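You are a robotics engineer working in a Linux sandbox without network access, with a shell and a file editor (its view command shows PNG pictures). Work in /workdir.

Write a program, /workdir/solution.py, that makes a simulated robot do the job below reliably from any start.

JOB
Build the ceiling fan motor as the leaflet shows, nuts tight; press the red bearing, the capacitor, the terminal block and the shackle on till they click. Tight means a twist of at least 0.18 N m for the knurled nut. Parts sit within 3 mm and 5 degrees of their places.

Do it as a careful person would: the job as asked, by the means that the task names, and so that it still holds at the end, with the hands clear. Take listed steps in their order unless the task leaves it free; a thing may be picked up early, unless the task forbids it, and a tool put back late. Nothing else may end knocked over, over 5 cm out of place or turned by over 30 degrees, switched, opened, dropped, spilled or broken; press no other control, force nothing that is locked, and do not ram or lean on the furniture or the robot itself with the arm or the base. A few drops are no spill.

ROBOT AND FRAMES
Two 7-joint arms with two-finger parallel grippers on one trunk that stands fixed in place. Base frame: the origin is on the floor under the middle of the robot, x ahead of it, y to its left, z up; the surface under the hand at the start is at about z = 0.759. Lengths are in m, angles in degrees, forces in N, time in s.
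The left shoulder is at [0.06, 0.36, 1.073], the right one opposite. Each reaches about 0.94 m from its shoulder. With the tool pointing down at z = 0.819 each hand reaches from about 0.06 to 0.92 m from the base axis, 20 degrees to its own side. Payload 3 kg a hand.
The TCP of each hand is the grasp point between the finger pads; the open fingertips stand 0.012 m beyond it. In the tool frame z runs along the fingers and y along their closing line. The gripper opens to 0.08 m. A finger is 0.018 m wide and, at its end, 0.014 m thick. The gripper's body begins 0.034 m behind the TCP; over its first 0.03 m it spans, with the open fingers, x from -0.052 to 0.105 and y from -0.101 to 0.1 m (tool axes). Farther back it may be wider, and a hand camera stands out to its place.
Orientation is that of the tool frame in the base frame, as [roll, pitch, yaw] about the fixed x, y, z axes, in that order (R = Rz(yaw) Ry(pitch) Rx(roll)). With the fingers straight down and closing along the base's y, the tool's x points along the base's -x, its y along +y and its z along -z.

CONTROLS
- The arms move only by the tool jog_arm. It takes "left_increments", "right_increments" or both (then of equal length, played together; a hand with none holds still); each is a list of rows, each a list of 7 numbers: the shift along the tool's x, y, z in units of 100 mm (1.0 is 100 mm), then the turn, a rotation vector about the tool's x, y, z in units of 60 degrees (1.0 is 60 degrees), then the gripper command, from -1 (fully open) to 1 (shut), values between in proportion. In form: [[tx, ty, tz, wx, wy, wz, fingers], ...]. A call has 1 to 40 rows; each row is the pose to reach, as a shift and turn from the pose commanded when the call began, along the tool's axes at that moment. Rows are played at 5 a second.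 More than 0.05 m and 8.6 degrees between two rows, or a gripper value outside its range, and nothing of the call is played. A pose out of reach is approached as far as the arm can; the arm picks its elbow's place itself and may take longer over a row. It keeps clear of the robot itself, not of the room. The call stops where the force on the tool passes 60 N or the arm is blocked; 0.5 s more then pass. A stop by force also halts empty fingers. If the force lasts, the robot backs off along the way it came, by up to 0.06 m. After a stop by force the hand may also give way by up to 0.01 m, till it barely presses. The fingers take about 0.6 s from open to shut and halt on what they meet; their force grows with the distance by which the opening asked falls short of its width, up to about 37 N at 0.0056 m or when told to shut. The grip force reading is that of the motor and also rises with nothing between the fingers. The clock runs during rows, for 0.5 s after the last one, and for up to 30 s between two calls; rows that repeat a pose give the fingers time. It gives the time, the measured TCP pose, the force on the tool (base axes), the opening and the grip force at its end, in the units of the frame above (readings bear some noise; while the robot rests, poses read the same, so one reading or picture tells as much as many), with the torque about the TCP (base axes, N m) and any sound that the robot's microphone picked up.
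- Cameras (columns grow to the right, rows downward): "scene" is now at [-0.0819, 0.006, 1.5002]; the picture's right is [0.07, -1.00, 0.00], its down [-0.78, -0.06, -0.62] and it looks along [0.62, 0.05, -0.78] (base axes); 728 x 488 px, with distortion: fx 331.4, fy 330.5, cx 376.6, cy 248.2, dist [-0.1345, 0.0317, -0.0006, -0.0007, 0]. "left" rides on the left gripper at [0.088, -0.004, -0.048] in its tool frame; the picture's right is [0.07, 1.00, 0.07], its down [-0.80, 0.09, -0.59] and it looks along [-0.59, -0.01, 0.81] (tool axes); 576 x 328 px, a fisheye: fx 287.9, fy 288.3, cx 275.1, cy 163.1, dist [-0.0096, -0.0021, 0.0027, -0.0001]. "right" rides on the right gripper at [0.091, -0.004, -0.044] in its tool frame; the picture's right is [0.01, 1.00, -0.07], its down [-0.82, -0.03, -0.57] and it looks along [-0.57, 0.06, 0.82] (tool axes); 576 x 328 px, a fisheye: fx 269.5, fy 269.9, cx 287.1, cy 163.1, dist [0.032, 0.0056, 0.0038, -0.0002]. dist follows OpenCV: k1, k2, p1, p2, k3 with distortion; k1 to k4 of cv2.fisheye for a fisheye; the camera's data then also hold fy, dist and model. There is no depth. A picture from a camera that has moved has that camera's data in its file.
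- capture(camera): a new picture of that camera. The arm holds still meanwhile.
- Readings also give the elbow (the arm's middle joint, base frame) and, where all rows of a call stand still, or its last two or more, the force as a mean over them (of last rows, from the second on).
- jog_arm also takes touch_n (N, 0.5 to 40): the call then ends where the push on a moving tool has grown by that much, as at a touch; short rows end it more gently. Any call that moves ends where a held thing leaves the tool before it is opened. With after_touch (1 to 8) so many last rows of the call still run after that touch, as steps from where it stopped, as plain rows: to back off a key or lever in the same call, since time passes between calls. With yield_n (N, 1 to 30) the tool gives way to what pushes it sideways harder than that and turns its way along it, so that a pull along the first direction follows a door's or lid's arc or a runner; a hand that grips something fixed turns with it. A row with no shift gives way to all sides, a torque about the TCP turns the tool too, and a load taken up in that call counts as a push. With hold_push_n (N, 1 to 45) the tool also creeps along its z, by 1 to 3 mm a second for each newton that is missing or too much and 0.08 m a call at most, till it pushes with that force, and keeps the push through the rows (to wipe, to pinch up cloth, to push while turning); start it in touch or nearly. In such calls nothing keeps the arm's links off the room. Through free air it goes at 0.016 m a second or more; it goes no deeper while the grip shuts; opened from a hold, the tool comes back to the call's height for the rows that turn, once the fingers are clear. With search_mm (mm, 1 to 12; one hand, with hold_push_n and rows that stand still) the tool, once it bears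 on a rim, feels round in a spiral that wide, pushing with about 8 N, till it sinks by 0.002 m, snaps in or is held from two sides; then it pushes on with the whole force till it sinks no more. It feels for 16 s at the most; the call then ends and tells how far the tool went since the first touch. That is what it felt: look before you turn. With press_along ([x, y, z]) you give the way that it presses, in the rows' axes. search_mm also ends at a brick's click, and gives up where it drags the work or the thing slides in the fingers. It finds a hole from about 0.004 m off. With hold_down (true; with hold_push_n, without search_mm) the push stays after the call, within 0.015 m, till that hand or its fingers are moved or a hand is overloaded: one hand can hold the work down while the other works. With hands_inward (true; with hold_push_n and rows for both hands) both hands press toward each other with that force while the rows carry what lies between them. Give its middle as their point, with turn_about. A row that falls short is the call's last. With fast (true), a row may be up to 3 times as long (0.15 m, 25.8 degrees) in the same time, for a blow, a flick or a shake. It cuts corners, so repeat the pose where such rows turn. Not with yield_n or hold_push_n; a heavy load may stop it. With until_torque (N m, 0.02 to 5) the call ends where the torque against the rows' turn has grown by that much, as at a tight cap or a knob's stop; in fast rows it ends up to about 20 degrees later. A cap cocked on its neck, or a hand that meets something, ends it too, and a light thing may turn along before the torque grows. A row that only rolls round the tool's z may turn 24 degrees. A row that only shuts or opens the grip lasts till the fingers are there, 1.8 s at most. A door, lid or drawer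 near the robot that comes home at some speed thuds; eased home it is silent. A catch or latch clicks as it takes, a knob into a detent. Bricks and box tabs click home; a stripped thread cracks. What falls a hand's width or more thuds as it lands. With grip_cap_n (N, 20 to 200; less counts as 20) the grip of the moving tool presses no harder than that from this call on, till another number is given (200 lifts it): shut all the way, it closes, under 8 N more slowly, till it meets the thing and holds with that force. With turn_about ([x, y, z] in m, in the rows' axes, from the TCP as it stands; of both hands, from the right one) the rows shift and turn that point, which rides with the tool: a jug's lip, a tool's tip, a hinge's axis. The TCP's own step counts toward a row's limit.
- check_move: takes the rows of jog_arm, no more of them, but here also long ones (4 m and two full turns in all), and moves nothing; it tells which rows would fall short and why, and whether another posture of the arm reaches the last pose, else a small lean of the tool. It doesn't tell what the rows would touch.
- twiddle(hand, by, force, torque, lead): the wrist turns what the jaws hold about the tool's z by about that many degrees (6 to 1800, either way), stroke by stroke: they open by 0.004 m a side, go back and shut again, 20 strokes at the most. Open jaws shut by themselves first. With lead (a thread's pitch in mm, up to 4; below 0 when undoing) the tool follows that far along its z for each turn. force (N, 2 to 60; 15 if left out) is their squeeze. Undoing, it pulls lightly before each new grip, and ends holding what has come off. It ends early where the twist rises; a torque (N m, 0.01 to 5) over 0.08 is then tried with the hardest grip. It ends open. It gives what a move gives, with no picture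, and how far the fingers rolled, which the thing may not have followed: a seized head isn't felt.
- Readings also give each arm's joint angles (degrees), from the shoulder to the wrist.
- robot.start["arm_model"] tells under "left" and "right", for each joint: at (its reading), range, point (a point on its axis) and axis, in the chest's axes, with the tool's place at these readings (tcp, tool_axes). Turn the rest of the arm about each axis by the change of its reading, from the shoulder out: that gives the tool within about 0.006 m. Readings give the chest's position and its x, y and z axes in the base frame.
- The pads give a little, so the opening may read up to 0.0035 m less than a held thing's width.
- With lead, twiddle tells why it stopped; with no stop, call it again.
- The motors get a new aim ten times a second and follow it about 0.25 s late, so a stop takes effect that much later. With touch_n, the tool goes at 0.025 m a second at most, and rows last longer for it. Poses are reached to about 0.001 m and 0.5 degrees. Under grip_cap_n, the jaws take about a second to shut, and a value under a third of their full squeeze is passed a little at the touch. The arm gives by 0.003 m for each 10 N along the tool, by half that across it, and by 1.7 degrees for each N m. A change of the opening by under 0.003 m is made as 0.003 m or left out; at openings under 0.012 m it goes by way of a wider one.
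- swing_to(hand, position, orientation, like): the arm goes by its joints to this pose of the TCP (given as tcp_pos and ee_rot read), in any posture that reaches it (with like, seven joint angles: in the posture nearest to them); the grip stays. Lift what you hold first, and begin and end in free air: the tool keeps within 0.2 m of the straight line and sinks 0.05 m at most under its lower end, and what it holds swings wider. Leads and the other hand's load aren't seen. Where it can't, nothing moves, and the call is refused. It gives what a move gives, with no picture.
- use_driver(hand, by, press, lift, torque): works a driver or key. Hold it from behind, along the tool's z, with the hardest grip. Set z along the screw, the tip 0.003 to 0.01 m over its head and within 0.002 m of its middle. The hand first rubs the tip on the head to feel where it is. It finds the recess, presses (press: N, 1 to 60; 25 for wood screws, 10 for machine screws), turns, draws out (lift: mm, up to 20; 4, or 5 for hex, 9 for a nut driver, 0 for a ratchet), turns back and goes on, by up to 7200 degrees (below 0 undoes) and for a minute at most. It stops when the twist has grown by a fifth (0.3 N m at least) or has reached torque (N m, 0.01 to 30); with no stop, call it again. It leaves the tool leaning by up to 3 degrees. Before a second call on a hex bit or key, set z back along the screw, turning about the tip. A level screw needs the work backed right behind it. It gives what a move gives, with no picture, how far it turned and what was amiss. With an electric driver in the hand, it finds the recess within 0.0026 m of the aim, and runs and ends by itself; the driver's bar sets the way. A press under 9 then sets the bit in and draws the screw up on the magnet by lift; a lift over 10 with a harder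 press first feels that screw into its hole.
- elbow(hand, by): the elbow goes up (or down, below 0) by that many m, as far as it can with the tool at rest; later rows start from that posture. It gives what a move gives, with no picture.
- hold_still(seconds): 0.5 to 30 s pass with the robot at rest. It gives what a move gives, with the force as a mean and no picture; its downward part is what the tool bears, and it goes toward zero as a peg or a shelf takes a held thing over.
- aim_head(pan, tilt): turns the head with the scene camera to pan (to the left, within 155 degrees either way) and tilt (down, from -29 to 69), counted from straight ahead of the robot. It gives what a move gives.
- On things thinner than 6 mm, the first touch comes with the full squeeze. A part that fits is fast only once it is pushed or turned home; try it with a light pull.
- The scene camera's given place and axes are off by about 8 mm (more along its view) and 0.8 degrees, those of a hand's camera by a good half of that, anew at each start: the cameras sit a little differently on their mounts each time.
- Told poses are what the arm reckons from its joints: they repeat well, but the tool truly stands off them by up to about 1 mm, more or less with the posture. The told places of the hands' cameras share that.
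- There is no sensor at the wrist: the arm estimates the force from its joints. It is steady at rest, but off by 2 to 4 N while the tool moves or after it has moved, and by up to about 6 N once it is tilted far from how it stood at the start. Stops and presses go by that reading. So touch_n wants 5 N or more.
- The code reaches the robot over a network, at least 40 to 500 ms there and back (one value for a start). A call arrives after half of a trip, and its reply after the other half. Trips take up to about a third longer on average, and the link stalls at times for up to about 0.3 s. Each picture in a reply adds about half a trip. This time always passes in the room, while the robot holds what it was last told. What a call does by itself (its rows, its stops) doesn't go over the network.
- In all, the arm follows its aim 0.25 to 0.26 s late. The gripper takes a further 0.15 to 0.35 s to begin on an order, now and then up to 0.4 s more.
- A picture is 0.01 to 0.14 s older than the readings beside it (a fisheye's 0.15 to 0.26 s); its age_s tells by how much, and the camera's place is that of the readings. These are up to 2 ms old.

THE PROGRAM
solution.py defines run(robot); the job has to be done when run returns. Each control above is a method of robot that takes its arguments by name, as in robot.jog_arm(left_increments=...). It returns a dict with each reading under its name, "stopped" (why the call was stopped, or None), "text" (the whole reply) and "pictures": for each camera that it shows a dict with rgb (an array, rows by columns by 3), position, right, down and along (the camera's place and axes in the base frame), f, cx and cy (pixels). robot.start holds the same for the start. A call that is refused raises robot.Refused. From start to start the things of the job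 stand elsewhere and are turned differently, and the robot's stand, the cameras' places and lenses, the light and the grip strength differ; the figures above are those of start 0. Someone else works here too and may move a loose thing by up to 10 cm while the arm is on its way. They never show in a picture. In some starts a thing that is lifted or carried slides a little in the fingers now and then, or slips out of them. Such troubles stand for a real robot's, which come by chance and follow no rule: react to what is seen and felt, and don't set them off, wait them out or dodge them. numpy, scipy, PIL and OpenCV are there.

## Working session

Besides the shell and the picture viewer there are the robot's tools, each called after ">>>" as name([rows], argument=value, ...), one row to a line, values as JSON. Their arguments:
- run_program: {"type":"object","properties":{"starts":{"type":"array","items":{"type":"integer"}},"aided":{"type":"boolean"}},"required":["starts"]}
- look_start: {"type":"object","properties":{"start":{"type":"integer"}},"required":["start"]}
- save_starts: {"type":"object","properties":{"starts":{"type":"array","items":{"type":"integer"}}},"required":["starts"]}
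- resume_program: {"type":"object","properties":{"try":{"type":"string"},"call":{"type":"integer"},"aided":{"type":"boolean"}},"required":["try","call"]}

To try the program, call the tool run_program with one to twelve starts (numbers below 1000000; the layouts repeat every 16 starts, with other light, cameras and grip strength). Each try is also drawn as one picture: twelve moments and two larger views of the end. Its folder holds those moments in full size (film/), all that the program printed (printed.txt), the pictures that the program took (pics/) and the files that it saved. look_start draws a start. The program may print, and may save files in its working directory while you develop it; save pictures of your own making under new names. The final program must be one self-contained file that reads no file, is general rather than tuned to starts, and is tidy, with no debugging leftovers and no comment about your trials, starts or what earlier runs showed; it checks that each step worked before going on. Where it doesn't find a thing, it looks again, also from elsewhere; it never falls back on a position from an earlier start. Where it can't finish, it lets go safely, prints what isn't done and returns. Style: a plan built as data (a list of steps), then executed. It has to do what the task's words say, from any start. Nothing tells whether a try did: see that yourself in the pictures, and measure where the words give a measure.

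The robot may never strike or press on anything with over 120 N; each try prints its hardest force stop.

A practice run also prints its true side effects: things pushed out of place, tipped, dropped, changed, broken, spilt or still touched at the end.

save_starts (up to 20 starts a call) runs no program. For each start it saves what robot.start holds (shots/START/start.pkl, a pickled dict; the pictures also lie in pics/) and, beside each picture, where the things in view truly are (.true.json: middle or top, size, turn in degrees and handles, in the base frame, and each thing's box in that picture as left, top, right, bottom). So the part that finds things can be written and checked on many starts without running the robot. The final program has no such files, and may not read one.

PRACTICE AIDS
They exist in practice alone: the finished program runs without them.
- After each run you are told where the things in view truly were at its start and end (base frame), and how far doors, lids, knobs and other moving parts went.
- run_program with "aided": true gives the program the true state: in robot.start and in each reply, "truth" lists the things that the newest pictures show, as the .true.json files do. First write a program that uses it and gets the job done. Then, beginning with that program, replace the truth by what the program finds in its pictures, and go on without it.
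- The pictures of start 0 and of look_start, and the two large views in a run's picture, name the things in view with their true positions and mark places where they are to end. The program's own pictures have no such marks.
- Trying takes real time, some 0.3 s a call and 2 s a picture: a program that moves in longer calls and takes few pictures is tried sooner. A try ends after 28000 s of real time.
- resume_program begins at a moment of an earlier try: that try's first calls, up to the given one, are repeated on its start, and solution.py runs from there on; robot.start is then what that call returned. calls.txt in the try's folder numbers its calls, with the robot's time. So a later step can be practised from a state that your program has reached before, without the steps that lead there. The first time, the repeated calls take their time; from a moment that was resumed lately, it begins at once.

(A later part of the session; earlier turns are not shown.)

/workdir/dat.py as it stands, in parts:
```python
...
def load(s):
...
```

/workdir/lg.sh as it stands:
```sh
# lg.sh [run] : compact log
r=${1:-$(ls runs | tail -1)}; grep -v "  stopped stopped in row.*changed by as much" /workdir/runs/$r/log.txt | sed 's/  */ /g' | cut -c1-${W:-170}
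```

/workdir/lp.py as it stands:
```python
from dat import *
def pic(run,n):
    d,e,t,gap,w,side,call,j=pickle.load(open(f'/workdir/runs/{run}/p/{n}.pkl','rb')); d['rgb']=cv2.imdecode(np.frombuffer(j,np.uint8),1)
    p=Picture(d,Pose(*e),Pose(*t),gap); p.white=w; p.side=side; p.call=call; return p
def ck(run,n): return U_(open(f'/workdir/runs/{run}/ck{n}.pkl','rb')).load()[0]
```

```bash
cd /workdir; cat src/f_bench.py src/b_parts.py
```

```text
# ------------------------------------------------------------------------- the bench

# The bench and what is fixed to it: x range, y range and top, in millimetres of the bench frame.
TABLE, BOARD, RAISED = -51, -42, -34
FURNITURE = {
    "right board": ((-125, 210), (-465, -120), BOARD),
    "left board": ((-130, 125), (115, 460), BOARD),
    "stand": ((-100, 100), (-100, 100), BOARD),
    "machine bed": ((135, 600), (-35, 700), 0),
    "spare stator": ((150, 600), (-35, 130), 25),
    "winding head": ((230, 600), (200, 450), 220),
    "machine": ((340, 600), (-110, 700), 250),
    "leaflet": ((280, 600), (-540, -110), 220),
}
WALL = -601
BENCH_TOP = ((-166, 270), (-600, 600))

# The parts to be fitted, the easiest to tell apart first.
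KIT = [COVER, ROTOR, CARRIER, STATOR, BLUE_BEARING, RED_BEARING, BLOCK, CAPACITOR, *4 * [NUT], COLLAR, SHACKLE,
       SPACER, *4 * [WASHER]]


@dataclass(eq=False)
class Part:
    """A thing on the bench. Its pose is None while it is lost or in a hand.

    seat: once it is fitted, where it belongs in the housing's frame.
    """
    shape: Shape
    pose: Pose = None
    seat: Pose = None
    last_seen: np.ndarray = None

    @property
    def middle(self):
        return self.pose.apply(self.shape.middle)

    def lose(self, where):
        self.pose, self.last_seen = None, where


class Relief:
    """The heights of the bench and of some parts on it, on a millimetre grid."""
    CORNER, SIZE = np.array([-500, -800]), np.array([1100, 1600])

    def __init__(self, frame, parts, floor=TABLE):
        self.frame = frame
        self.heights = np.full(self.SIZE, floor, np.float32)
        self.taken = np.zeros(self.SIZE, np.uint8)
        for xs, ys, top in FURNITURE.values():
            self.heights[slice(*xs - self.CORNER[0]), slice(*ys - self.CORNER[1])] = max(top, floor)
        for part in parts:
            cells, z = self.cells(part.pose.apply(part.shape.fine_skin))
            np.maximum.at(self.heights.ravel(), cells, np.float32(z))
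            self.taken.flat[cells] = part.shape in (HOUSING, *KIT)
        self._grown = {}

    def cells(self, points):
        """Flat grid indices and heights of base-frame points."""
        local = self.frame.local(points) / MM
        index = np.clip(np.rint(local[..., :2]).astype(int) - self.CORNER, 0, self.SIZE - 1)
        return index[..., 0] * self.SIZE[1] + index[..., 1], local[..., 2]

    def depth(self, points, margin=1):
        """How far each point lies under the tallest thing within margin millimetres of it."""
        if margin not in self._grown:
            ticks = np.arange(-margin, margin + 1)
            self._grown[margin] = cv2.dilate(self.heights, np.uint8(np.hypot(ticks, ticks[:, None]) < margin + 0.5))
        cells, z = self.cells(points)
        return (self._grown[margin].ravel()[cells] - z) * MM

    def vacant(self, points):
        """Which points lie over the bare bench, clear of every part."""
        taken = cv2.morphologyEx(self.taken, cv2.MORPH_CLOSE, cv2.getStructuringElement(cv2.MORPH_ELLIPSE, (17, 17)))
        return ((taken == 0) & (self.heights < RAISED + 2)).ravel()[self.cells(points)[0]]


@lru_cache(maxsize=2)
def joined(seated):
    """One shape for several shapes at their seats, and another for those of their solids that are off the axis."""
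    solids = [solid.moved(seat) for shape, seat in seated for solid in shape.solids]
    return Shape("motor", solids), Shape("studs", [s for s in solids if np.linalg.norm(s.pose.pos[:2]) > 50 * MM])


class Bench:
    """What is known of the bench and of the things on it."""

    def __init__(self, frame):
        self.frame = frame
        self.housing = Part(HOUSING, frame, seat=Pose())
        self.parts = [self.housing] + [Part(shape) for shape in KIT]
        self.floors = frame.pos[2] + np.array([TABLE, BOARD, RAISED]) * MM
        self.mirages = []

    def known(self, without=None):
        return [part for part in self.parts if part.pose and part is not without]

    def lost(self, without=None):
        return [part for part in self.parts if not part.pose and part is not without]

    def fitted(self, shape=None):
        return [part for part in self.parts if part.seat and shape in (None, part.shape)]

    def relief(self, without=None):
        return Relief(self.frame, self.known(without))

    def airspace(self, without=None):
        """The relief, raised everywhere to the height of the tallest lost part."""
        floor = max([TABLE] + [BOARD + part.shape.height / MM for part in self.lost(without)])
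        return Relief(self.frame, self.known(without), floor)

    def wall_gap(self, points):
        return self.frame.local(points)[..., 1].min(-1) - WALL * MM

    def blockers(self, point, without=None):
        """The solids of the parts round a point."""
        near = [p for p in self.known(without) if np.linalg.norm(p.middle - point) < p.shape.radius + 70 * MM]
        return [solid.moved(part.pose) for part in near for solid in part.shape.body]

    def has_room(self, shape, pose):
        """Whether a part could be there: over the bench, and not inside another part."""
        middle, skin = pose.apply(shape.middle), pose.apply(thinned(shape.skin, 200))
        inside = np.any([solid.distance(skin) < -0.7 * MM for solid in self.blockers(middle)], axis=0)
        over = all(low < value < high for value, (low, high) in zip(self.frame.local(middle) / MM, BENCH_TOP))
        twin = any(part.shape is shape and np.linalg.norm(part.middle - middle) < 8 * MM for part in self.known())
        return over and not twin and inside.mean() < 0.04

    def search(self, pictures):
        """Looks in some pictures for lost parts that lie on the bare bench."""
        (x0, x1), (y0, y1) = BENCH_TOP
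        cells = self.frame.apply(grid(np.arange(x0, x1, 2), np.arange(y0, y1, 2), [TABLE])[:, :, 0] * MM)
        layers = [cells, cells + (BOARD - TABLE) * MM * Z]
        for shape in dict.fromkeys(part.shape for part in self.lost()):
            lost, relief = [part for part in self.lost() if part.shape is shape], self.relief()
            spots = likely_spots(shape, pictures, layers, len(lost) + 5, relief.vacant(cells))
            finds = [recognise(shape, spot, pictures, self.floors, self.blockers(spot)) for spot in spots]
            FINDS[shape.name] = finds  # DEV
            for score, pose in sorted(finds, key=lambda find: self.doubt(shape, find[1]) - find[0]):
                if lost and score > shape.least and self.has_room(shape, pose) and relief.vacant(pose.apply(shape.middle)):
                    self.note(lost.pop(), pose)
                    relief = self.relief()
                    log("found", shape.name, pose.apply(shape.middle), "tilt", pose.tilt, [round(float(f[0]), 2) for f in finds])  # DEV

    def doubt(self, shape, pose):
        """What to take off the score of a find in a place where closer looks have shown nothing."""
        return 0.1 * sum(np.linalg.norm(pose.apply(shape.middle) - other) < 20 * MM for other in self.mirages)

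    def rummage(self, part, pictures):
        """Looks for a lost part on and against the things round where it fell, at any slant at which it may rest."""
        shape, relief, guesses = part.shape, self.relief(), []
        pitch, step = max(5 * MM, shape.radius / 8), min(20, np.degrees(10 * MM / shape.radius))
        ticks = np.arange(-0.12, 0.12, pitch)
        places, skin = part.last_seen + lattice(ticks, ticks, [0]), thinned(shape.skin, 120) - shape.middle
        slants = [turn(axis, k * step) for k in range(int(41 / step) + 1) for axis in spokes(6 * k or 1)]
        for rest in shape.rests(step):
            rises = np.array([relief.depth(places[:, None] + skin @ (slant @ rest).T).max(1) for slant in slants])
            colour, patch = next(iter((shape.seen_from(rest[2])[1] or shape.patches).items()))
            for slant, rise, low in zip(slants, rises, rises < rises.min(0) + pitch / 2):
                middles = (places + np.outer(rise, Z))[low]
                points = middles[:, None] + (thinned(patch, 24) - shape.middle) @ (slant @ rest).T
                guesses += zip(plan_view(pictures, colour, points)[0].mean(1), middles, itertools.repeat(slant @ rest))
            guesses = sorted(guesses, key=lambda guess: -guess[0])[:400]
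        poses, near = [Pose(middle - rot @ shape.middle, rot) for _, middle, rot in guesses], np.arange(-4, 5, 2) * MM
        finds = ranked_matches(shape, poses, pictures, lattice(near, near, 1.5 * near))[:12]
        poses = [steady(shape, pose, pictures) for _, pose in finds]
        finds = [(match(shape, pose, pictures, blockers=self.blockers(pose.pos))[0] - self.doubt(shape, pose), pose)
                 for pose in poses if self.has_room(shape, pose)]
        score, pose = max(finds, key=lambda find: find[0], default=(0, None))
        log("rummaged", shape.name, score, pose and pose.apply(shape.middle), pose and pose.tilt, len(finds))  # DEV
        if score > shape.least:
            self.note(part, pose)

    def note(self, part, pose):
        """Notes a loose part's pose, and the stick or stand under it if it still lies on that."""
        part.pose, prop = pose, PROPS.get(part.shape)
        if prop and pose.tilt < 10 and abs(pose.pos[2] - self.floors[1 if part.shape is STATOR else 2]) < 4 * MM:
            self.parts = [p for p in self.parts if p.shape is not prop or np.linalg.norm(p.pose.pos - pose.pos) > 15 * MM]
            self.parts.append(Part(prop, Pose(pose.pos, self.frame.rot)))

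    def take_stock(self, pictures):
        """Counts those loose parts as lost whose places the pictures show to be empty."""
        ticks = np.arange(-4, 5) * MM
        for part in self.known():
            if part.seat or part.shape not in KIT:
                continue
            skin, blockers = part.pose.apply(thinned(part.shape.skin, 60)), self.blockers(part.middle, part)
            witnesses = [p for p in pictures
                         if np.linalg.norm(p.pose.pos - part.middle) < 0.3 and p.sees(skin, blockers).mean() > 0.85]
            scores = [match(part.shape, part.pose, [p], lattice(ticks, ticks, [0]), blockers).max() for p in witnesses]
            if scores and max(scores) < 0.6 * part.shape.least:
                log("missing", part.shape.name, scores)  # DEV
                part.lose(part.middle)

    def track_motor(self, pictures, guide=HOUSING, reach=0):
        """Follows the housing, which stands loose, and then the fitted part that guides the next one.

        reach: how much farther than usual to look for it, in millimetres.
        """
        rigid = [part for part in self.fitted() if part.shape.radius > 60 * MM or part.shape in (WASHER, NUT)]
        (motor, studs), before = joined(tuple((part.shape, part.seat) for part in rigid)), self.housing.pose
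        hiding = [solid.moved(part.pose) for part in self.known() for solid in part.shape.body
                  if part not in rigid and np.linalg.norm(part.middle - before.pos) < 0.13]
        wide, near = np.arange(-reach, reach + 1, 24) * MM, np.arange(-12, 13) * MM
        score, pose = best_match(motor, [before.shifted(shift) for shift in lattice(wide, wide, [0])], pictures,
                                 lattice(near, near, [0]), hiding)
        if score < HOUSING.least:
            log("motor not seen", score)  # DEV
            return False
        pose = fit(motor, pose, pictures, SLIDE[:2], COARSE, hiding)
        yaws, bulk = np.arange(-6, 6.1, 0.5), [*hiding, *(s.moved(pose) for s in motor.body if s not in studs.solids)]
        scores = [match(studs, pose.turned(turn(Z, yaw)), pictures, blockers=bulk)[0] - 0.01 * abs(yaw) for yaw in yaws]
        change = fit(motor, pose.turned(turn(Z, yaws[np.argmax(scores)])), pictures, SLIDE, FINE, hiding) @ before.inverse()
        for part in self.fitted():
            part.pose = change @ part.pose
        log("motor", score, max(scores), self.housing.pose.pos, self.housing.pose.yaw)  # DEV
        self.track_carrier(pictures)
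        for part in self.fitted(guide) if guide not in (HOUSING, CARRIER) else ():
            before = part.pose  # DEV
            part.pose = fit(guide, part.pose, pictures, SLIDE, FINE, self.blockers(part.middle, part))
            log("  guide", guide.name, part.pose.pos - before.pos, part.pose.yaw - before.yaw)  # DEV
        return True

    def track_carrier(self, pictures):
        """Follows the carrier, which swings and rocks on the shaft, with the parts on it."""
        riders = [part for part in self.fitted() if part.shape in (CARRIER, BLOCK, CAPACITOR)]
        if not riders:
            return
        loaded, hub = joined(tuple((part.shape, part.seat) for part in riders))[0], riders[0].seat.apply(CARRIER.middle)
        hiding = [solid.moved(part.pose) for part in self.fitted() if part not in riders for solid in part.shape.body]

        def swung(pose, yaws, leans):
            return [(pose @ Pose().turned(turn(Z, yaw) @ turn(X, lean), about=hub))
                    .shifted(COLLAR.radius * np.radians(abs(lean)) * Z) for yaw in yaws for lean in leans]

        ticks = np.arange(-2, 3) * MM
        pose = best_match(loaded, swung(self.housing.pose, range(-180, 180, 5), [0]), pictures, lattice([0], [0], ticks))[1]
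        yaws = pose.yaw - self.housing.pose.yaw + np.arange(-5, 6)
        score, pose = best_match(loaded, swung(self.housing.pose, yaws, (-3, 0, 3)), pictures,
                                 lattice(ticks, ticks, ticks) / 2, hiding)
        pose = fit(loaded, pose, pictures, SLIDE, FINE, hiding)
        for part in riders:
            part.pose = pose @ part.seat
        log("  carrier", score, pose.apply(hub) - self.housing.pose.apply(hub), "yaw", pose.yaw - self.housing.pose.yaw, "lean", pose.rot[2, 1] * 57.3, truth(CARRIER, riders[0].pose))  # DEV

    def free_spot(self, part):
        """A point on a board with much room round it, not far from a part."""
        relief = self.relief(without=part)
        room = cv2.distanceTransform(np.uint8(relief.heights == BOARD), cv2.DIST_L2, 3)[::5, ::5] * MM
        spots = self.frame.apply((grid(*map(np.arange, room.shape), [0])[:, :, 0] * 5 + (*Relief.CORNER, BOARD)) * MM)
        merit = (np.minimum(room, part.shape.radius + 50 * MM) - 0.05 * np.linalg.norm(spots - part.middle, axis=2)
                 - 0.2 * np.abs(spots[..., 0] - 0.5) - (room < part.shape.radius / 2))
        return spots.reshape(-1, 3)[merit.argmax()]


# ------------------------------------------------------------------------- the parts

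STUD_CIRCLE = 92.0
STUDS = [STUD_CIRCLE * np.array([x, y]) / np.sqrt(2) for x, y in ((1, -1), (-1, 1), (1, 1), (-1, -1))]


def bearing(colour):
    seals = [disc(14.35, z, colour, bore=10.3) for z in (0, 10)]
    return Shape(f"{colour} bearing", [tube(17.5, 0, 10, bore=7.4), *seals], flips=True, sides=(X,), least=0.33)


HOUSING = Shape("lower housing", period=90, least=0.2, solids=[
    tube(103, -7, 0, "brown", bore=76.5), tube(80, -28, -7, bore=59, sharp=False), disc(59, -7),
    tube(80, -30, -28, sharp=False), tube(23.75, -28, -19.5, "grey", bore=18.1),
    *(tube(3, 0, 24.5, at=stud) for stud in STUDS)])
RED_BEARING, BLUE_BEARING = bearing("red"), bearing("blue")
ROTOR = Shape("rotor ring", [tube(76, 0, 16, bore=64.5), disc(76, 16, "grey", bore=64.5, sharp=False)], flips=True)
STATOR = Shape("stator", least=0.16, sides=(turn(Y, 17) @ Z,), solids=[
    tube(63, 17, 30.5), tube(46, 30.5, 34, "copper", bore=34.5), disc(33, 30.5, "grey", bore=12, sharp=False),
    tube(7, 0, 117.5), tube(5.7, 117.5, 119.5)])
SPACER = Shape("brass spacer", [tube(11.5, 0, 11, "yellow", bore=7.5)], flips=True, sides=(X,))
COVER = Shape("upper cover", period=90, solids=[
    tube(103, 0, 5.8, "brown", bore=76), disc(79, 5.8), disc(48, 20, "yellow", bore=47.5, sharp=False),
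    *(tube(79 - rise, 5.8, 9 + rise, bore=8.3, sharp=False) for rise in (0, 3, 6, 9)),
    tube(23, 22, 36.5, "brown", bore=8.3), tube(21.3, 18, 38, bore=8.3, sharp=False), disc(8.3, 38),
    *(disc(3.6, 5.8, at=stud) for stud in STUDS)])
WASHER = Shape("washer", [tube(9, 0, 2, "red", bore=3.5)], flips=True, least=0.23)
NUT = Shape("nut", sides=(X, -Z), solids=[
    tube(6.6, 0, 11.3), tube(12.6, 11.3, 23), *(disc(12.6, z, "grey", sharp=False) for z in (11.3, 23)),
    *(disc(3, z, "black") for z in (0, 23))])
COLLAR = Shape("collar", [tube(16, 0, 14, "black", bore=7.5)], flips=True, sides=(X,))
CARRIER = Shape("carrier", period=360, solids=[
    box((-53.7, 53.7), (-21, 21), (0, 4), "yellow"), tube(13.3, 4, 20.8, "yellow", bore=7.4),
    tube(17, 4, 10.2, "yellow", bore=14.1, at=(35.5, 0)),
    box((-49.8, -47), (-19.5, 19.5), (4, 10)), box((-27.8, -25), (-19.5, 19.5), (4, 10)),
    box((-47, -27.8), (-19.5, -16.5), (4, 10)), box((-47, -27.8), (16.5, 19.5), (4, 10))])
BLOCK = Shape("terminal block", period=180, sides=(X, Y, -Z), solids=[
    box((-8.8, 8.8), (-15.7, 15.7), (0, 17.7), "green"),
    *(disc(2.8, 17.7, "brass", at=(x, y), sharp=False) for x in (-4.5, 4.5) for y in (-10, 0, 10))])
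CAPACITOR = Shape("capacitor", least=0.23, sides=(X, -Z), solids=[
    tube(13.5, 1.7, 48, "white"), *(tube(13.5, z, z + 3.2, "blue", paint=True) for z in (14.7, 36.9)),
    tube(12, 0, 1.7, "white", sharp=False), disc(11.6, 48, "black")])
SHACKLE = Shape("shackle", period=180, sides=(Y, X, -Z), solids=[
    tube(12, 0, 20), box((-14.5, 14.5), (-12.5, 12.5), (20, 22.5)),
    box((-14.5, -12.5), (-12.5, 12.5), (22.5, 54)), box((12.5, 14.5), (-12.5, 12.5), (22.5, 54)),
    roller(8, -8, 8, 42, "black"), roller(12, -12, -8, 42, "black"), roller(12, 8, 12, 42, "black")])

# The room taken by what some parts lie on at first, below their origins and in the bench's axes.
PROPS = {WASHER: Shape("stick", [box((-17, 17), (-6.5, 6.5), (-8, -0.5))]),
         CARRIER: Shape("sticks", [box((-25, 25), (22 * side, 32 * side), (-8, -0.5)) for side in (-1, 1)]),
         STATOR: Shape("stator stand", [tube(26, 0, 17, bore=9)])}


def finger_solids(gap):
    """Both fingers at an opening, in the tool frame."""
    inner = gap / 2 / MM
    links = (((-9, 9), (0, 14), (-6, 12)), ((-10, 10), (7, 20), (-15, -6)), ((-11, 11), (9, 26), (-34, -15)))
    return [box(xs, side * (inner + np.array(ys)), zs) for side in (-1, 1) for xs, ys, zs in links]
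```

```bash
cd /workdir; for s in 21; do grep -n "stopped" runs/039_start$s/log.txt | cut -c1-260 | head; sed -n '/^ 206 /,/^ 224 /p' runs/039_start$s/log.txt | sed 's/  */ /g' | cut -c1-200; cat runs/039_start$s/printed.txt | cut -c1-600; ls runs/039_start$s; done
```

```text
46: 172  246 p46   stopped stopped in row 7 (left hand): the force on the tool passed its limit at 448 N (the readings are from after the stop); the commanded pose is now the measured one (600.0 137.4 778.6) (0.1 0.0 0.9)
 206 292 p54 examine washer 0.72 (485.5 99.3 760.6) tilt 0.00 yaw 1.53 change (0.4 -0.4 0.1)
 206 292 p54 plan washer left cost 2.80 pitch 15.00 open 35.00 yaws -50.24 -50.00 tilts 15.00 15.00 rise 0.00
 206 292 p54 TRIAL flat pitch 15 hard tilt 0.00 TRUE d[0.5, -1.3, -0.6] yaw -2.0 tilt 0 z [0.759, 0.761]
 210 298 p55 hover 0.77 (0.5 -0.0 0.0) 0.33 (0.2 -0.0 0.0)
 212 302 p55 down (0.2 0.2 -1.4) (-2.3 2.1 7.2) None
 213 305 p55 shut (0.8 0.0 -0.4) (0.4 -0.4 3.4) 14.30 0.10
 213 305 p55 gripped True 14.30 18.00 (0.8 0.0 -0.4)
 218 308 p57 SLID 0.22 (-1.0 0.0 3.9) 0.00 -0.04
 218 308 p57 RESULT failed flat pitch 15 hard the washer has shifted in the fingers
 224 316 p59 examine washer 0.79 (569.5 39.3 751.6) tilt 0.00 yaw -2.05 change (4.2 2.9 2.6)
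The motor is built.
sounds | notes ['177:SLID 0.46 (-0.1 0.0 8.5) 0.00 0.33', '192:missing washer [np.float64(0.01685274131', '218:SLID 0.22 (-1.0 0.0 3.9) 0.00 -0.04'] | maxF 8 pics 63 cpu 75
calls.txt
ck22.pkl
ck23.pkl
film
film.png
log.txt
p
pics
printed.txt
solution.py
```

```bash
cd /workdir; grep -l pusher shots/*/pics/*.true.json | head -3; python - <<'E'
import json,glob
for f in sorted(glob.glob('shots/*/pics/*scene*.true.json'))[:20]:
    t=json.load(open(f)); t=t['things'] if isinstance(t,dict) else t
    for x in t:
        if 'pusher' in x['name']: print(f.split('/')[1], {k:v for k,v in x.items() if k!='box'})
E
```

```text
(no output)
```

```bash
cd /workdir; sed -n '/^ 163 /,/^ 192 /p' runs/039_start21/log.txt | sed 's/  */ /g' | cut -c1-200; grep -E "^ *(169|170|171|172|173|174) " runs/039_start21/calls.txt | cut -c1-400; ls shots | head -30; ls shots/0 shots/0/pics 2>/dev/null
```

```text
 163 232 p45 examine washer 0.67 (603.0 137.4 768.6) tilt 0.00 yaw -3.72 change (0.4 0.1 -0.0)
 163 232 p45 plan washer left cost 7.50 pitch 0.00 open 35.00 yaws -70.24 -70.00 tilts 0.00 0.00 rise 0.00
 163 232 p45 TRIAL stick h 0.2 hard tilt 0.00 TRUE d[1.0, -1.4, -0.6] yaw -173.0 tilt 0 z [0.767, 0.769]
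 167 238 p46 hover 0.66 (0.2 0.1 0.0) -3.05 (0.2 -0.0 0.0)
 171 244 p46 down (-0.3 0.3 0.1) (-0.9 -1.5 0.6) None
 172 246 p46 stopped stopped in row 7 (left hand): the force on the tool passed its limit at 448 N (the readings are from after the stop); the commanded pose is now the measured one (600.0 137.4 778.6
 172 246 p46 shut (-3.2 -0.1 -1.2) (0.1 0.0 0.9) 14.90 0.00
 172 246 p46 gripped True 14.90 18.00 (-3.2 -0.1 -1.2)
 177 250 p48 SLID 0.46 (-0.1 0.0 8.5) 0.00 0.33
 181 256 p48 lower 7 (0.3 -0.6 2.4) F (-3.2 -0.1 3.7) 
 184 260 p48 RESULT ok stick h 0.2 hard 14.90
 192 272 p50 examine washer 0.56 (657.6 94.5 768.6) tilt 0.00 yaw -3.88 change (0.1 -0.2 -0.0)
169 241.4 s jog_arm
170 242.8 s jog_arm
171 244.3 s jog_arm
172 246.5 s jog_arm
173 246.6 s capture
174 248.1 s jog_arm
0
1
10
11
12
13
14
15
16
17
18
2
21
3
32
34
4
5
6
7
8
9
shots/0:
pics
start.pkl

shots/0/pics:
000_left.json
000_left.png
000_left.true.json
000_right.json
000_right.png
000_right.true.json
000_scene.json
000_scene.png
000_scene.true.json
```

```bash
cd /workdir; for s in 17 18 21 25 28; do echo "== $s"; grep -E "TRIAL [sf]|  down|  shut|gripped|SLID|stopped|RESULT f" runs/039_start$s/log.txt | sed 's/  */ /g; s/^ *[0-9]* [0-9]* p[0-9]* //; s/tilt 0.00 TRUE//; s/ yaw.*//; s/gripped True/G/; s/ 18.00 .*//; s/None//' | awk '/^TRIAL/{printf "\n"} {printf "%s | ", substr($0,1,60)}' | sed 's/TRIAL //' | cut -c1-230; echo; done
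```

```text
== 17

stick h 0.6 light  d[-0.1, 0.3, 1.2] | down (-0.0 -0.2 0.5) (-1.2 0.1 -1.3)  | shut (-0.1 -0.2 0.4) (-0.5 -0.2 -1.7) 17.00 17.00 | G 17.00 | 
stick h 1.0 light  d[0.3, 0.4, 1.2] | down (-0.2 -0.0 -0.1) (-1.5 0.3 -0.2)  | shut (-0.2 -0.0 0.0) (-0.8 -0.5 -0.9) 16.20 16.30 | G 16.20 | stopped stopped in row 11 (left hand): the force on the tool | 
stick h -0.2 hard  d[-0.2, -0.2, 1.2] | down (-0.2 0.9 0.7) (-1.6 0.6 2.3)  | shut (0.3 0.4 1.0) (-0.1 -0.5 1.8) 16.20 16.90 | G 15.70 | SLID 0.74 (0.0 0.0 0.5) 0.00 0.71 | 
stick h 0.2 hard  d[0.1, -0.3, 1.2] | down (-0.3 -0.6 0.7) (-1.1 0.4 3.5)  | shut (-0.2 -0.7 0.6) (-0.4 1.1 2.4) 16.20 16.60 | G 15.70 | stopped stopped in row 3 (left hand): the force on the tool  | 
flat pitch 15 light  d[-0.5, -0.9, 0.2] | stopped stopped in row 13 (left hand): the force on the tool | down (0.3 0.4 0.0) (-0.6 -0.8 1.0) touch | shut (0.3 0.4 0.0) (-0.6 -0.7 1.0) 15.80 16.40 | G 15.80 | 
flat pitch 0 light  d[0.1, -1.0, 0.2] | stopped stopped in row 14 (left hand): the force on the tool | down (0.6 0.1 0.0) (0.1 -1.0 0.2) touch | shut (0.6 0.3 0.0) (-0.7 1.0 -0.4) 16.80 16.80 | G 16.80 | 
flat pitch 15 hard  d[0.2, 0.2, 0.2] | stopped stopped in row 6 (left hand): the force on the tool  | down (0.4 -0.1 8.3) (-0.1 -0.9 -0.8) touch | gripped False 35.40 | RESULT failed flat pitch 15 hard the fingers missed the wash 
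stick h 0.2 hard  d[-0.7, -0.3, 0.1] | down (0.3 -0.1 -0.2) (-0.2 1.2 0.0)  | stopped stopped in row 6 (left hand): the held thing left th | shut (0.4 -0.2 1.7) (-0.4 -0.5 1.6) 12.60 1.00 | G 12.60 | RESULT failed stick h 0.2 hard
flat pitch 0 light  d[-0.7, -0.7, 0.2] | stopped stopped in row 14 (left hand): the force on the tool | down (0.5 0.2 -0.3) (-0.8 0.4 -0.9) touch | shut (0.6 0.2 -0.2) (-0.7 0.0 -1.4) 16.20 15.90 | G 16.20 | 
flat pitch 0 light  d[-0.4, 0.1, 0.2] | stopped stopped in row 14 (left hand): the force on the tool | down (0.1 0.5 -0.4) (-1.5 0.2 -0.9) touch | shut (0.0 0.7 -0.3) (-1.0 0.5 -1.3) 16.20 16.70 | G 16.20 | 

== 18

stick h 0.2 light  d[-0.5, -0.5, -1.4] | down (-0.3 0.5 0.2) (-0.2 0.9 0.8)  | shut (-0.3 0.5 0.1) (-0.2 0.9 0.8) 16.00 20.40 | G 16.00 | stopped stopped in row 11 (left hand): the force on the tool | 
stick h 1.0 hard  d[0.2, 0.7, -0.1] | down (-0.7 0.1 0.4) (-0.2 2.6 2.1)  | shut (-0.6 0.1 1.3) (-2.2 1.9 4.8) 14.00 0.60 | G 14.00 | RESULT failed stick h 1.0 hard the fingers missed the washer | 
stick h -0.2 hard  d[-0.1, -0.7, -1.4] | down (0.2 0.4 -0.1) (-0.1 2.1 1.4)  | shut (0.1 0.4 -0.1) (-0.3 2.0 1.4) 16.00 19.50 | G 15.80 | stopped stopped in row 6 (left hand): the force on the tool  | 
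flat pitch 15 light  d[-0.1, 0.3, -1.3] | down (0.1 0.3 -1.8) (-2.0 1.4 9.6)  | shut (0.1 0.4 -1.7) (-0.6 0.5 2.4) 16.00 19.30 | G 16.00 | stopped stopped in row 11 (left hand): the force on the tool | 
stick h 1.0 hard  d[-0.0, 0.0, -0.1] | down (-0.9 -0.0 0.6) (-1.6 1.6 0.2)  | shut (-0.0 -0.1 1.4) (-1.4 1.3 2.4) 14.50 0.10 | G 14.50 | SLID 0.56 (1.2 0.0 4.6) -13.37 0.49 | stopped stopped in row 8 (left hand): the force on the 
flat pitch 0 hard  d[-0.8, -0.2, -0.1] | stopped stopped in row 6 (left hand): the force on the tool  | down (-0.4 0.3 7.9) (-0.3 1.8 1.2) touch | gripped False 35.50 | RESULT failed flat pitch 0 hard the fingers missed the washe 

== 21

stick h -0.2 hard  d[0.6, -1.1, -0.6] | down (-0.0 0.6 0.1) (-1.5 -0.2 2.3)  | shut (-0.0 0.6 -0.1) (-1.2 -1.4 0.6) 15.90 19.50 | G 15.40 | 
stick h 0.2 hard  d[1.0, -1.4, -0.6] | down (-0.3 0.3 0.1) (-0.9 -1.5 0.6)  | stopped stopped in row 7 (left hand): the force on the tool  | shut (-3.2 -0.1 -1.2) (0.1 0.0 0.9) 14.90 0.00 | G 14.90 | SLID 0.46 (-0.1 0.0 8.5) 0.00 
flat pitch 15 hard  d[0.5, -1.3, -0.6] | down (0.2 0.2 -1.4) (-2.3 2.1 7.2)  | shut (0.8 0.0 -0.4) (0.4 -0.4 3.4) 14.30 0.10 | G 14.30 | SLID 0.22 (-1.0 0.0 3.9) 0.00 -0.04 | RESULT failed flat pitch 15 hard the washer has shifted

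== 25

stick h -0.2 light  d[-0.5, 0.0, 1.4] | down (-0.0 -0.2 2.6) (-2.0 -1.7 4.2)  | gripped False 35.20 | RESULT failed stick h -0.2 light the fingers missed the wash | 
stick h 0.2 light  d[0.5, -0.0, -0.0] | down (-0.2 -0.6 0.8) (-0.9 -0.9 1.2)  | shut (-0.1 -0.6 0.8) (-0.8 -0.8 0.8) 16.60 16.50 | G 16.60 | 
stick h -0.2 light  d[0.0, -0.6, 0.0] | down (-0.3 0.3 0.7) (0.4 0.7 2.2)  | shut (-0.0 0.4 0.7) (-0.9 1.3 4.2) 16.80 17.90 | G 16.80 | SLID 0.78 (0.0 0.0 0.5) 0.00 0.74 | stopped stopped in row 6 (left hand): the force on the too
flat pitch 0 light  d[-0.6, -0.2, 1.4] | stopped stopped in row 13 (right hand): the force on the too | down (-0.1 -0.2 0.8) (-2.0 0.1 1.1) touch | shut (0.1 -0.3 1.0) (-2.2 -0.1 0.6) 16.10 16.50 | G 16.10 | 

== 28

stick h -0.2 light  d[0.4, 0.3, -0.3] | down (-0.4 -0.2 0.2) (0.3 0.9 0.8)  | shut (-0.3 -0.2 0.4) (0.6 -0.6 0.4) 17.10 17.10 | G 17.10 | 
stick h 0.6 hard  d[0.5, 0.1, -0.3] | down (-1.5 0.4 0.2) (2.0 1.1 0.2)  | shut (-1.5 0.4 -0.1) (1.8 0.9 0.6) 16.10 16.50 | G 15.40 | stopped stopped in row 6 (right hand): the force on the tool | 
stick h 1.0 hard  d[0.1, -0.0, -0.3] | down (0.0 0.3 -0.0) (0.8 0.3 0.4)  | stopped stopped in row 8 (left hand): the held thing left th | shut (0.0 0.2 1.1) (0.1 0.7 0.1) 13.60 0.10 | G 13.60 | RESULT failed stick h 1.0 hard the 
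flat pitch 15 light  d[-0.7, 0.2, -0.3] | down (0.1 -0.3 -0.5) (-0.1 0.3 6.6)  | shut (-0.3 -0.2 -0.5) (2.3 -0.2 0.6) 15.70 16.50 | G 15.70 | RESULT failed flat pitch 15 light the left arm did not get t | 
stick h 1.0 hard  d[-0.1, -0.2, -0.3] | down (-0.5 0.5 -0.1) (0.2 -0.5 2.6)  | shut (-0.5 0.5 -0.1) (0.2 -0.6 2.6) 16.10 16.20 | G 15.40 | stopped stopped in row 5 (left hand): the force on the tool  | 
flat pitch 0 light  d[0.0, -0.2, -0.3] | stopped stopped in row 13 (left hand): the force on the tool | down (-0.3 -0.2 -0.5) (1.7 0.9 1.6) touch | shut (-0.4 -0.3 -0.5) (1.6 0.8 0.8) 16.10 16.70 | G 16.10 | stopped stopped in row
```

```bash
cd /workdir; cat t46.py; python - <<'E'
import json,glob
names=set()
for f in sorted(glob.glob('shots/*/pics/*.true.json')):
    t=json.load(open(f)); t=t['things'] if isinstance(t,dict) else t
    names|={x['name'] for x in t}
print(names)
E
grep -il pusher runs/*/printed.txt runs/*/calls.txt | head; cat runs/039_start22/calls.txt | head -12
```

```text
from lp import *
import lib,glob
for r in sys.argv[1:]:
    shop=ck(r,7); b=shop.bench; b.mirages=[]; out=[]
    for p in b.known():
        if p.shape is WASHER: b.note(p,Pose(p.pose.pos,b.frame.rot).at_height(b.floors[2]))
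    for k in range(4):
        f=make_plan()[7+k]; p=f.choose_part(b); t=plan_transfer(b,shop.arms,p,[f.place(b)],12*MM,[])
        xy=(b.frame.local(p.middle)*1000).round()[:2].astype(int).tolist()
        if t:
            g=t.grasp.tool; low=g.apply([0,0,FINGERTIP])[2]*1000
            out.append('%s %s yaw%d pit%d roll%d low%.1f op%d rise%d'%(xy,t.arm.side[0],round(wrap(g.yaw-180)),round(np.degrees(np.arcsin(g.rot[2,0]))),round(np.degrees(np.arcsin(g.rot[2,1]))),low,t.opening*1000+.1,t.rise*1000))
        else: out.append('%s NONE'%xy)
        p.seat=f.seat; p.pose=f.place(b)
    print(r[9:],' | '.join(out),flush=True)
{'red sealed bearing', 'knurled nut', 'capacitor carrier', 'blue sealed bearing', 'rewound stator', 'rotor ring', 'black nylon collar', 'upper motor cover', 'red fibre washer', 'brass spacer'}
1 0.1 s capture
2 0.3 s capture
3 1.9 s swing_to
4 2.9 s jog_arm
5 4.0 s swing_to
6 5.1 s jog_arm
7 7.1 s swing_to
8 8.1 s jog_arm
9 8.2 s capture
10 10.9 s swing_to
11 11.9 s jog_arm
12 12.1 s capture
```

View /workdir/runs/039_start22/film.png

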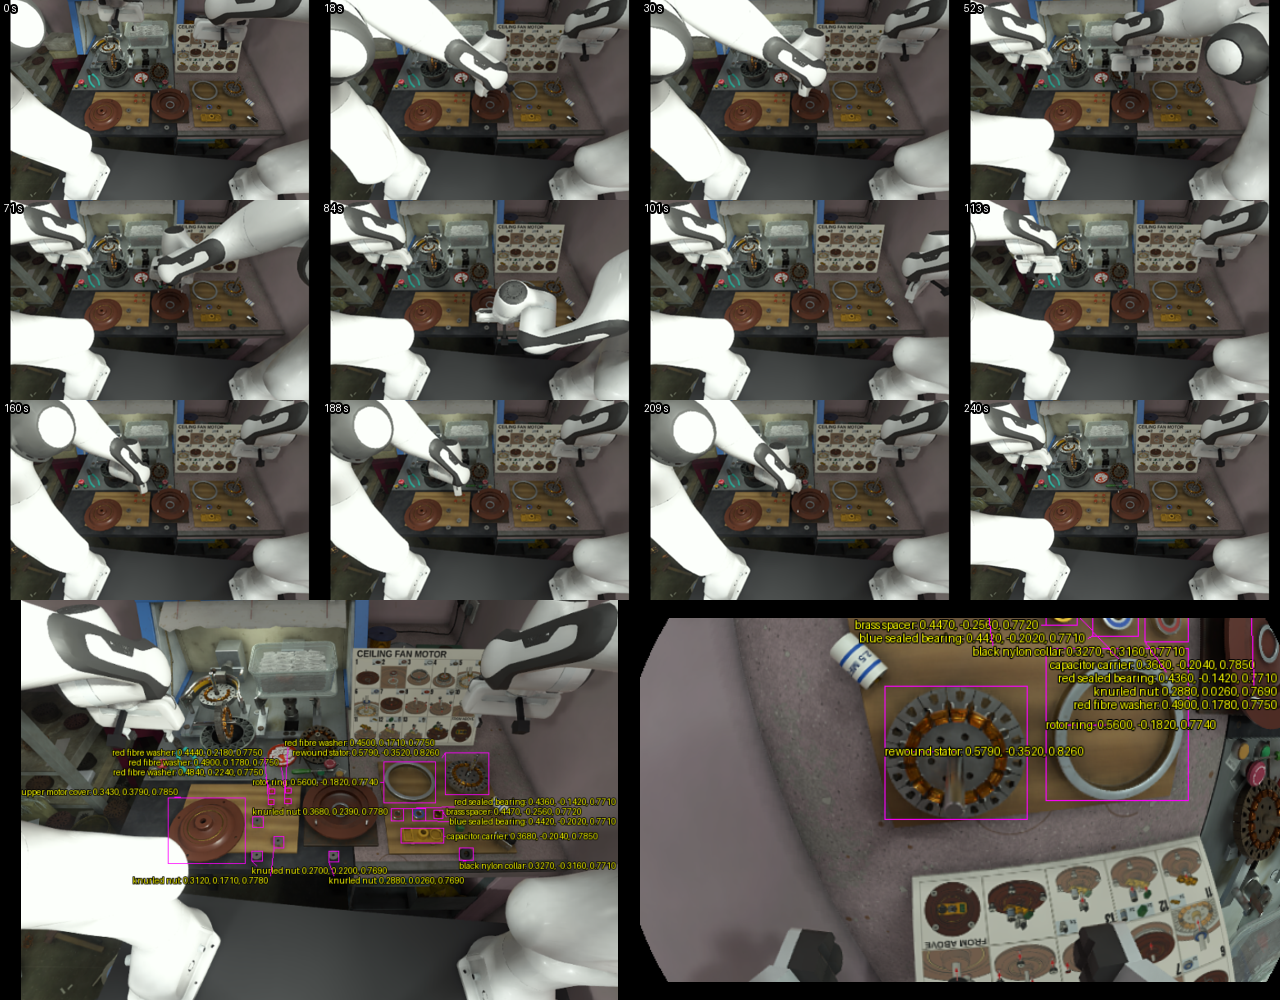

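```bash
cd /workdir; ls runs/039_start22/film; python - <<'E'
import cv2,glob,numpy as np
rows=[]
for s in (22,28,21):
    f=sorted(glob.glob(f'runs/039_start{s}/film/*'))
    f=[x for x in f if cv2.imread(x).shape==cv2.imread(f[0]).shape]
    a,b=cv2.imread(f[0]),cv2.imread(f[11])
    print(f[0],f[11],a.shape)
    c=lambda im: cv2.resize(im[110:340,130:450],None,fx=2,fy=2,interpolation=cv2.INTER_CUBIC)
    rows.append(np.hstack([c(a),c(b)]))
cv2.imwrite('v/a.png',np.clip(np.vstack(rows)*1.4,0,255).astype('uint8'))
E
```

```text
00_0s.png
01_18s.png
02_30s.png
03_52s.png
04_71s.png
05_84s.png
06_101s.png
07_113s.png
08_160s.png
09_188s.png
10_209s.png
11_240s.png
runs/039_start22/film/00_0s.png runs/039_start22/film/11_240s.png (400, 640, 3)
runs/039_start28/film/00_0s.png runs/039_start28/film/11_481s.png (400, 640, 3)
runs/039_start21/film/00_0s.png runs/039_start21/film/11_346s.png (400, 640, 3)
```

View /workdir/v/a.png

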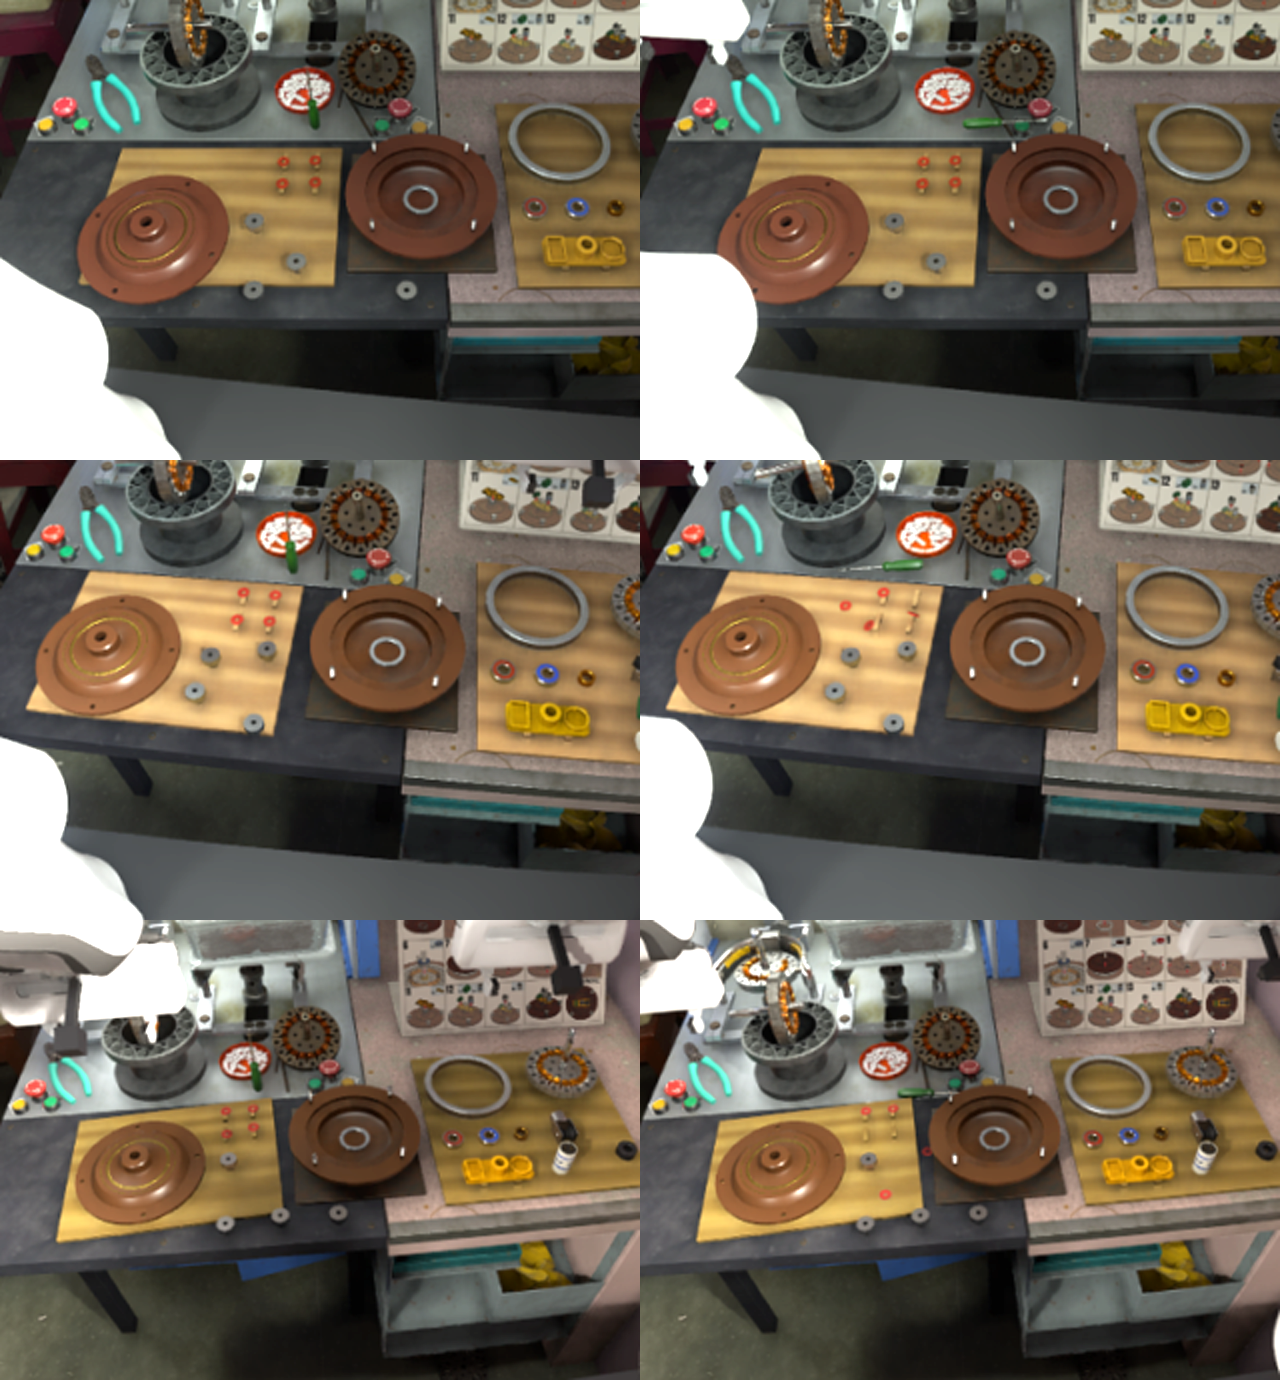

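```bash
cd /workdir; python - <<'E'
import cv2,glob,numpy as np,os
rows=[]
for r in ('039_start22','039_start28','039_start21','039_start17','039_start18','039_start24','039_start25','038_start22','038_start21','038_start28','038_start16'):
    f=sorted(glob.glob(f'runs/{r}/film/*'))
    row=[]
    for x in f[:12]:
        im=cv2.imread(x)[130:210,245:320]; im=np.clip(cv2.resize(im,None,fx=1.5,fy=1.2,interpolation=cv2.INTER_CUBIC)*1.4,0,255).astype('uint8')
        cv2.putText(im,r[1:3]+'/'+r[-2:]+' '+os.path.basename(x)[3:-4],(2,11),0,0.38,(0,255,255),1); row.append(im)
    rows.append(np.hstack(row))
cv2.imwrite('v/a.png',np.vstack(rows))
E
```

```text
(no output)
```

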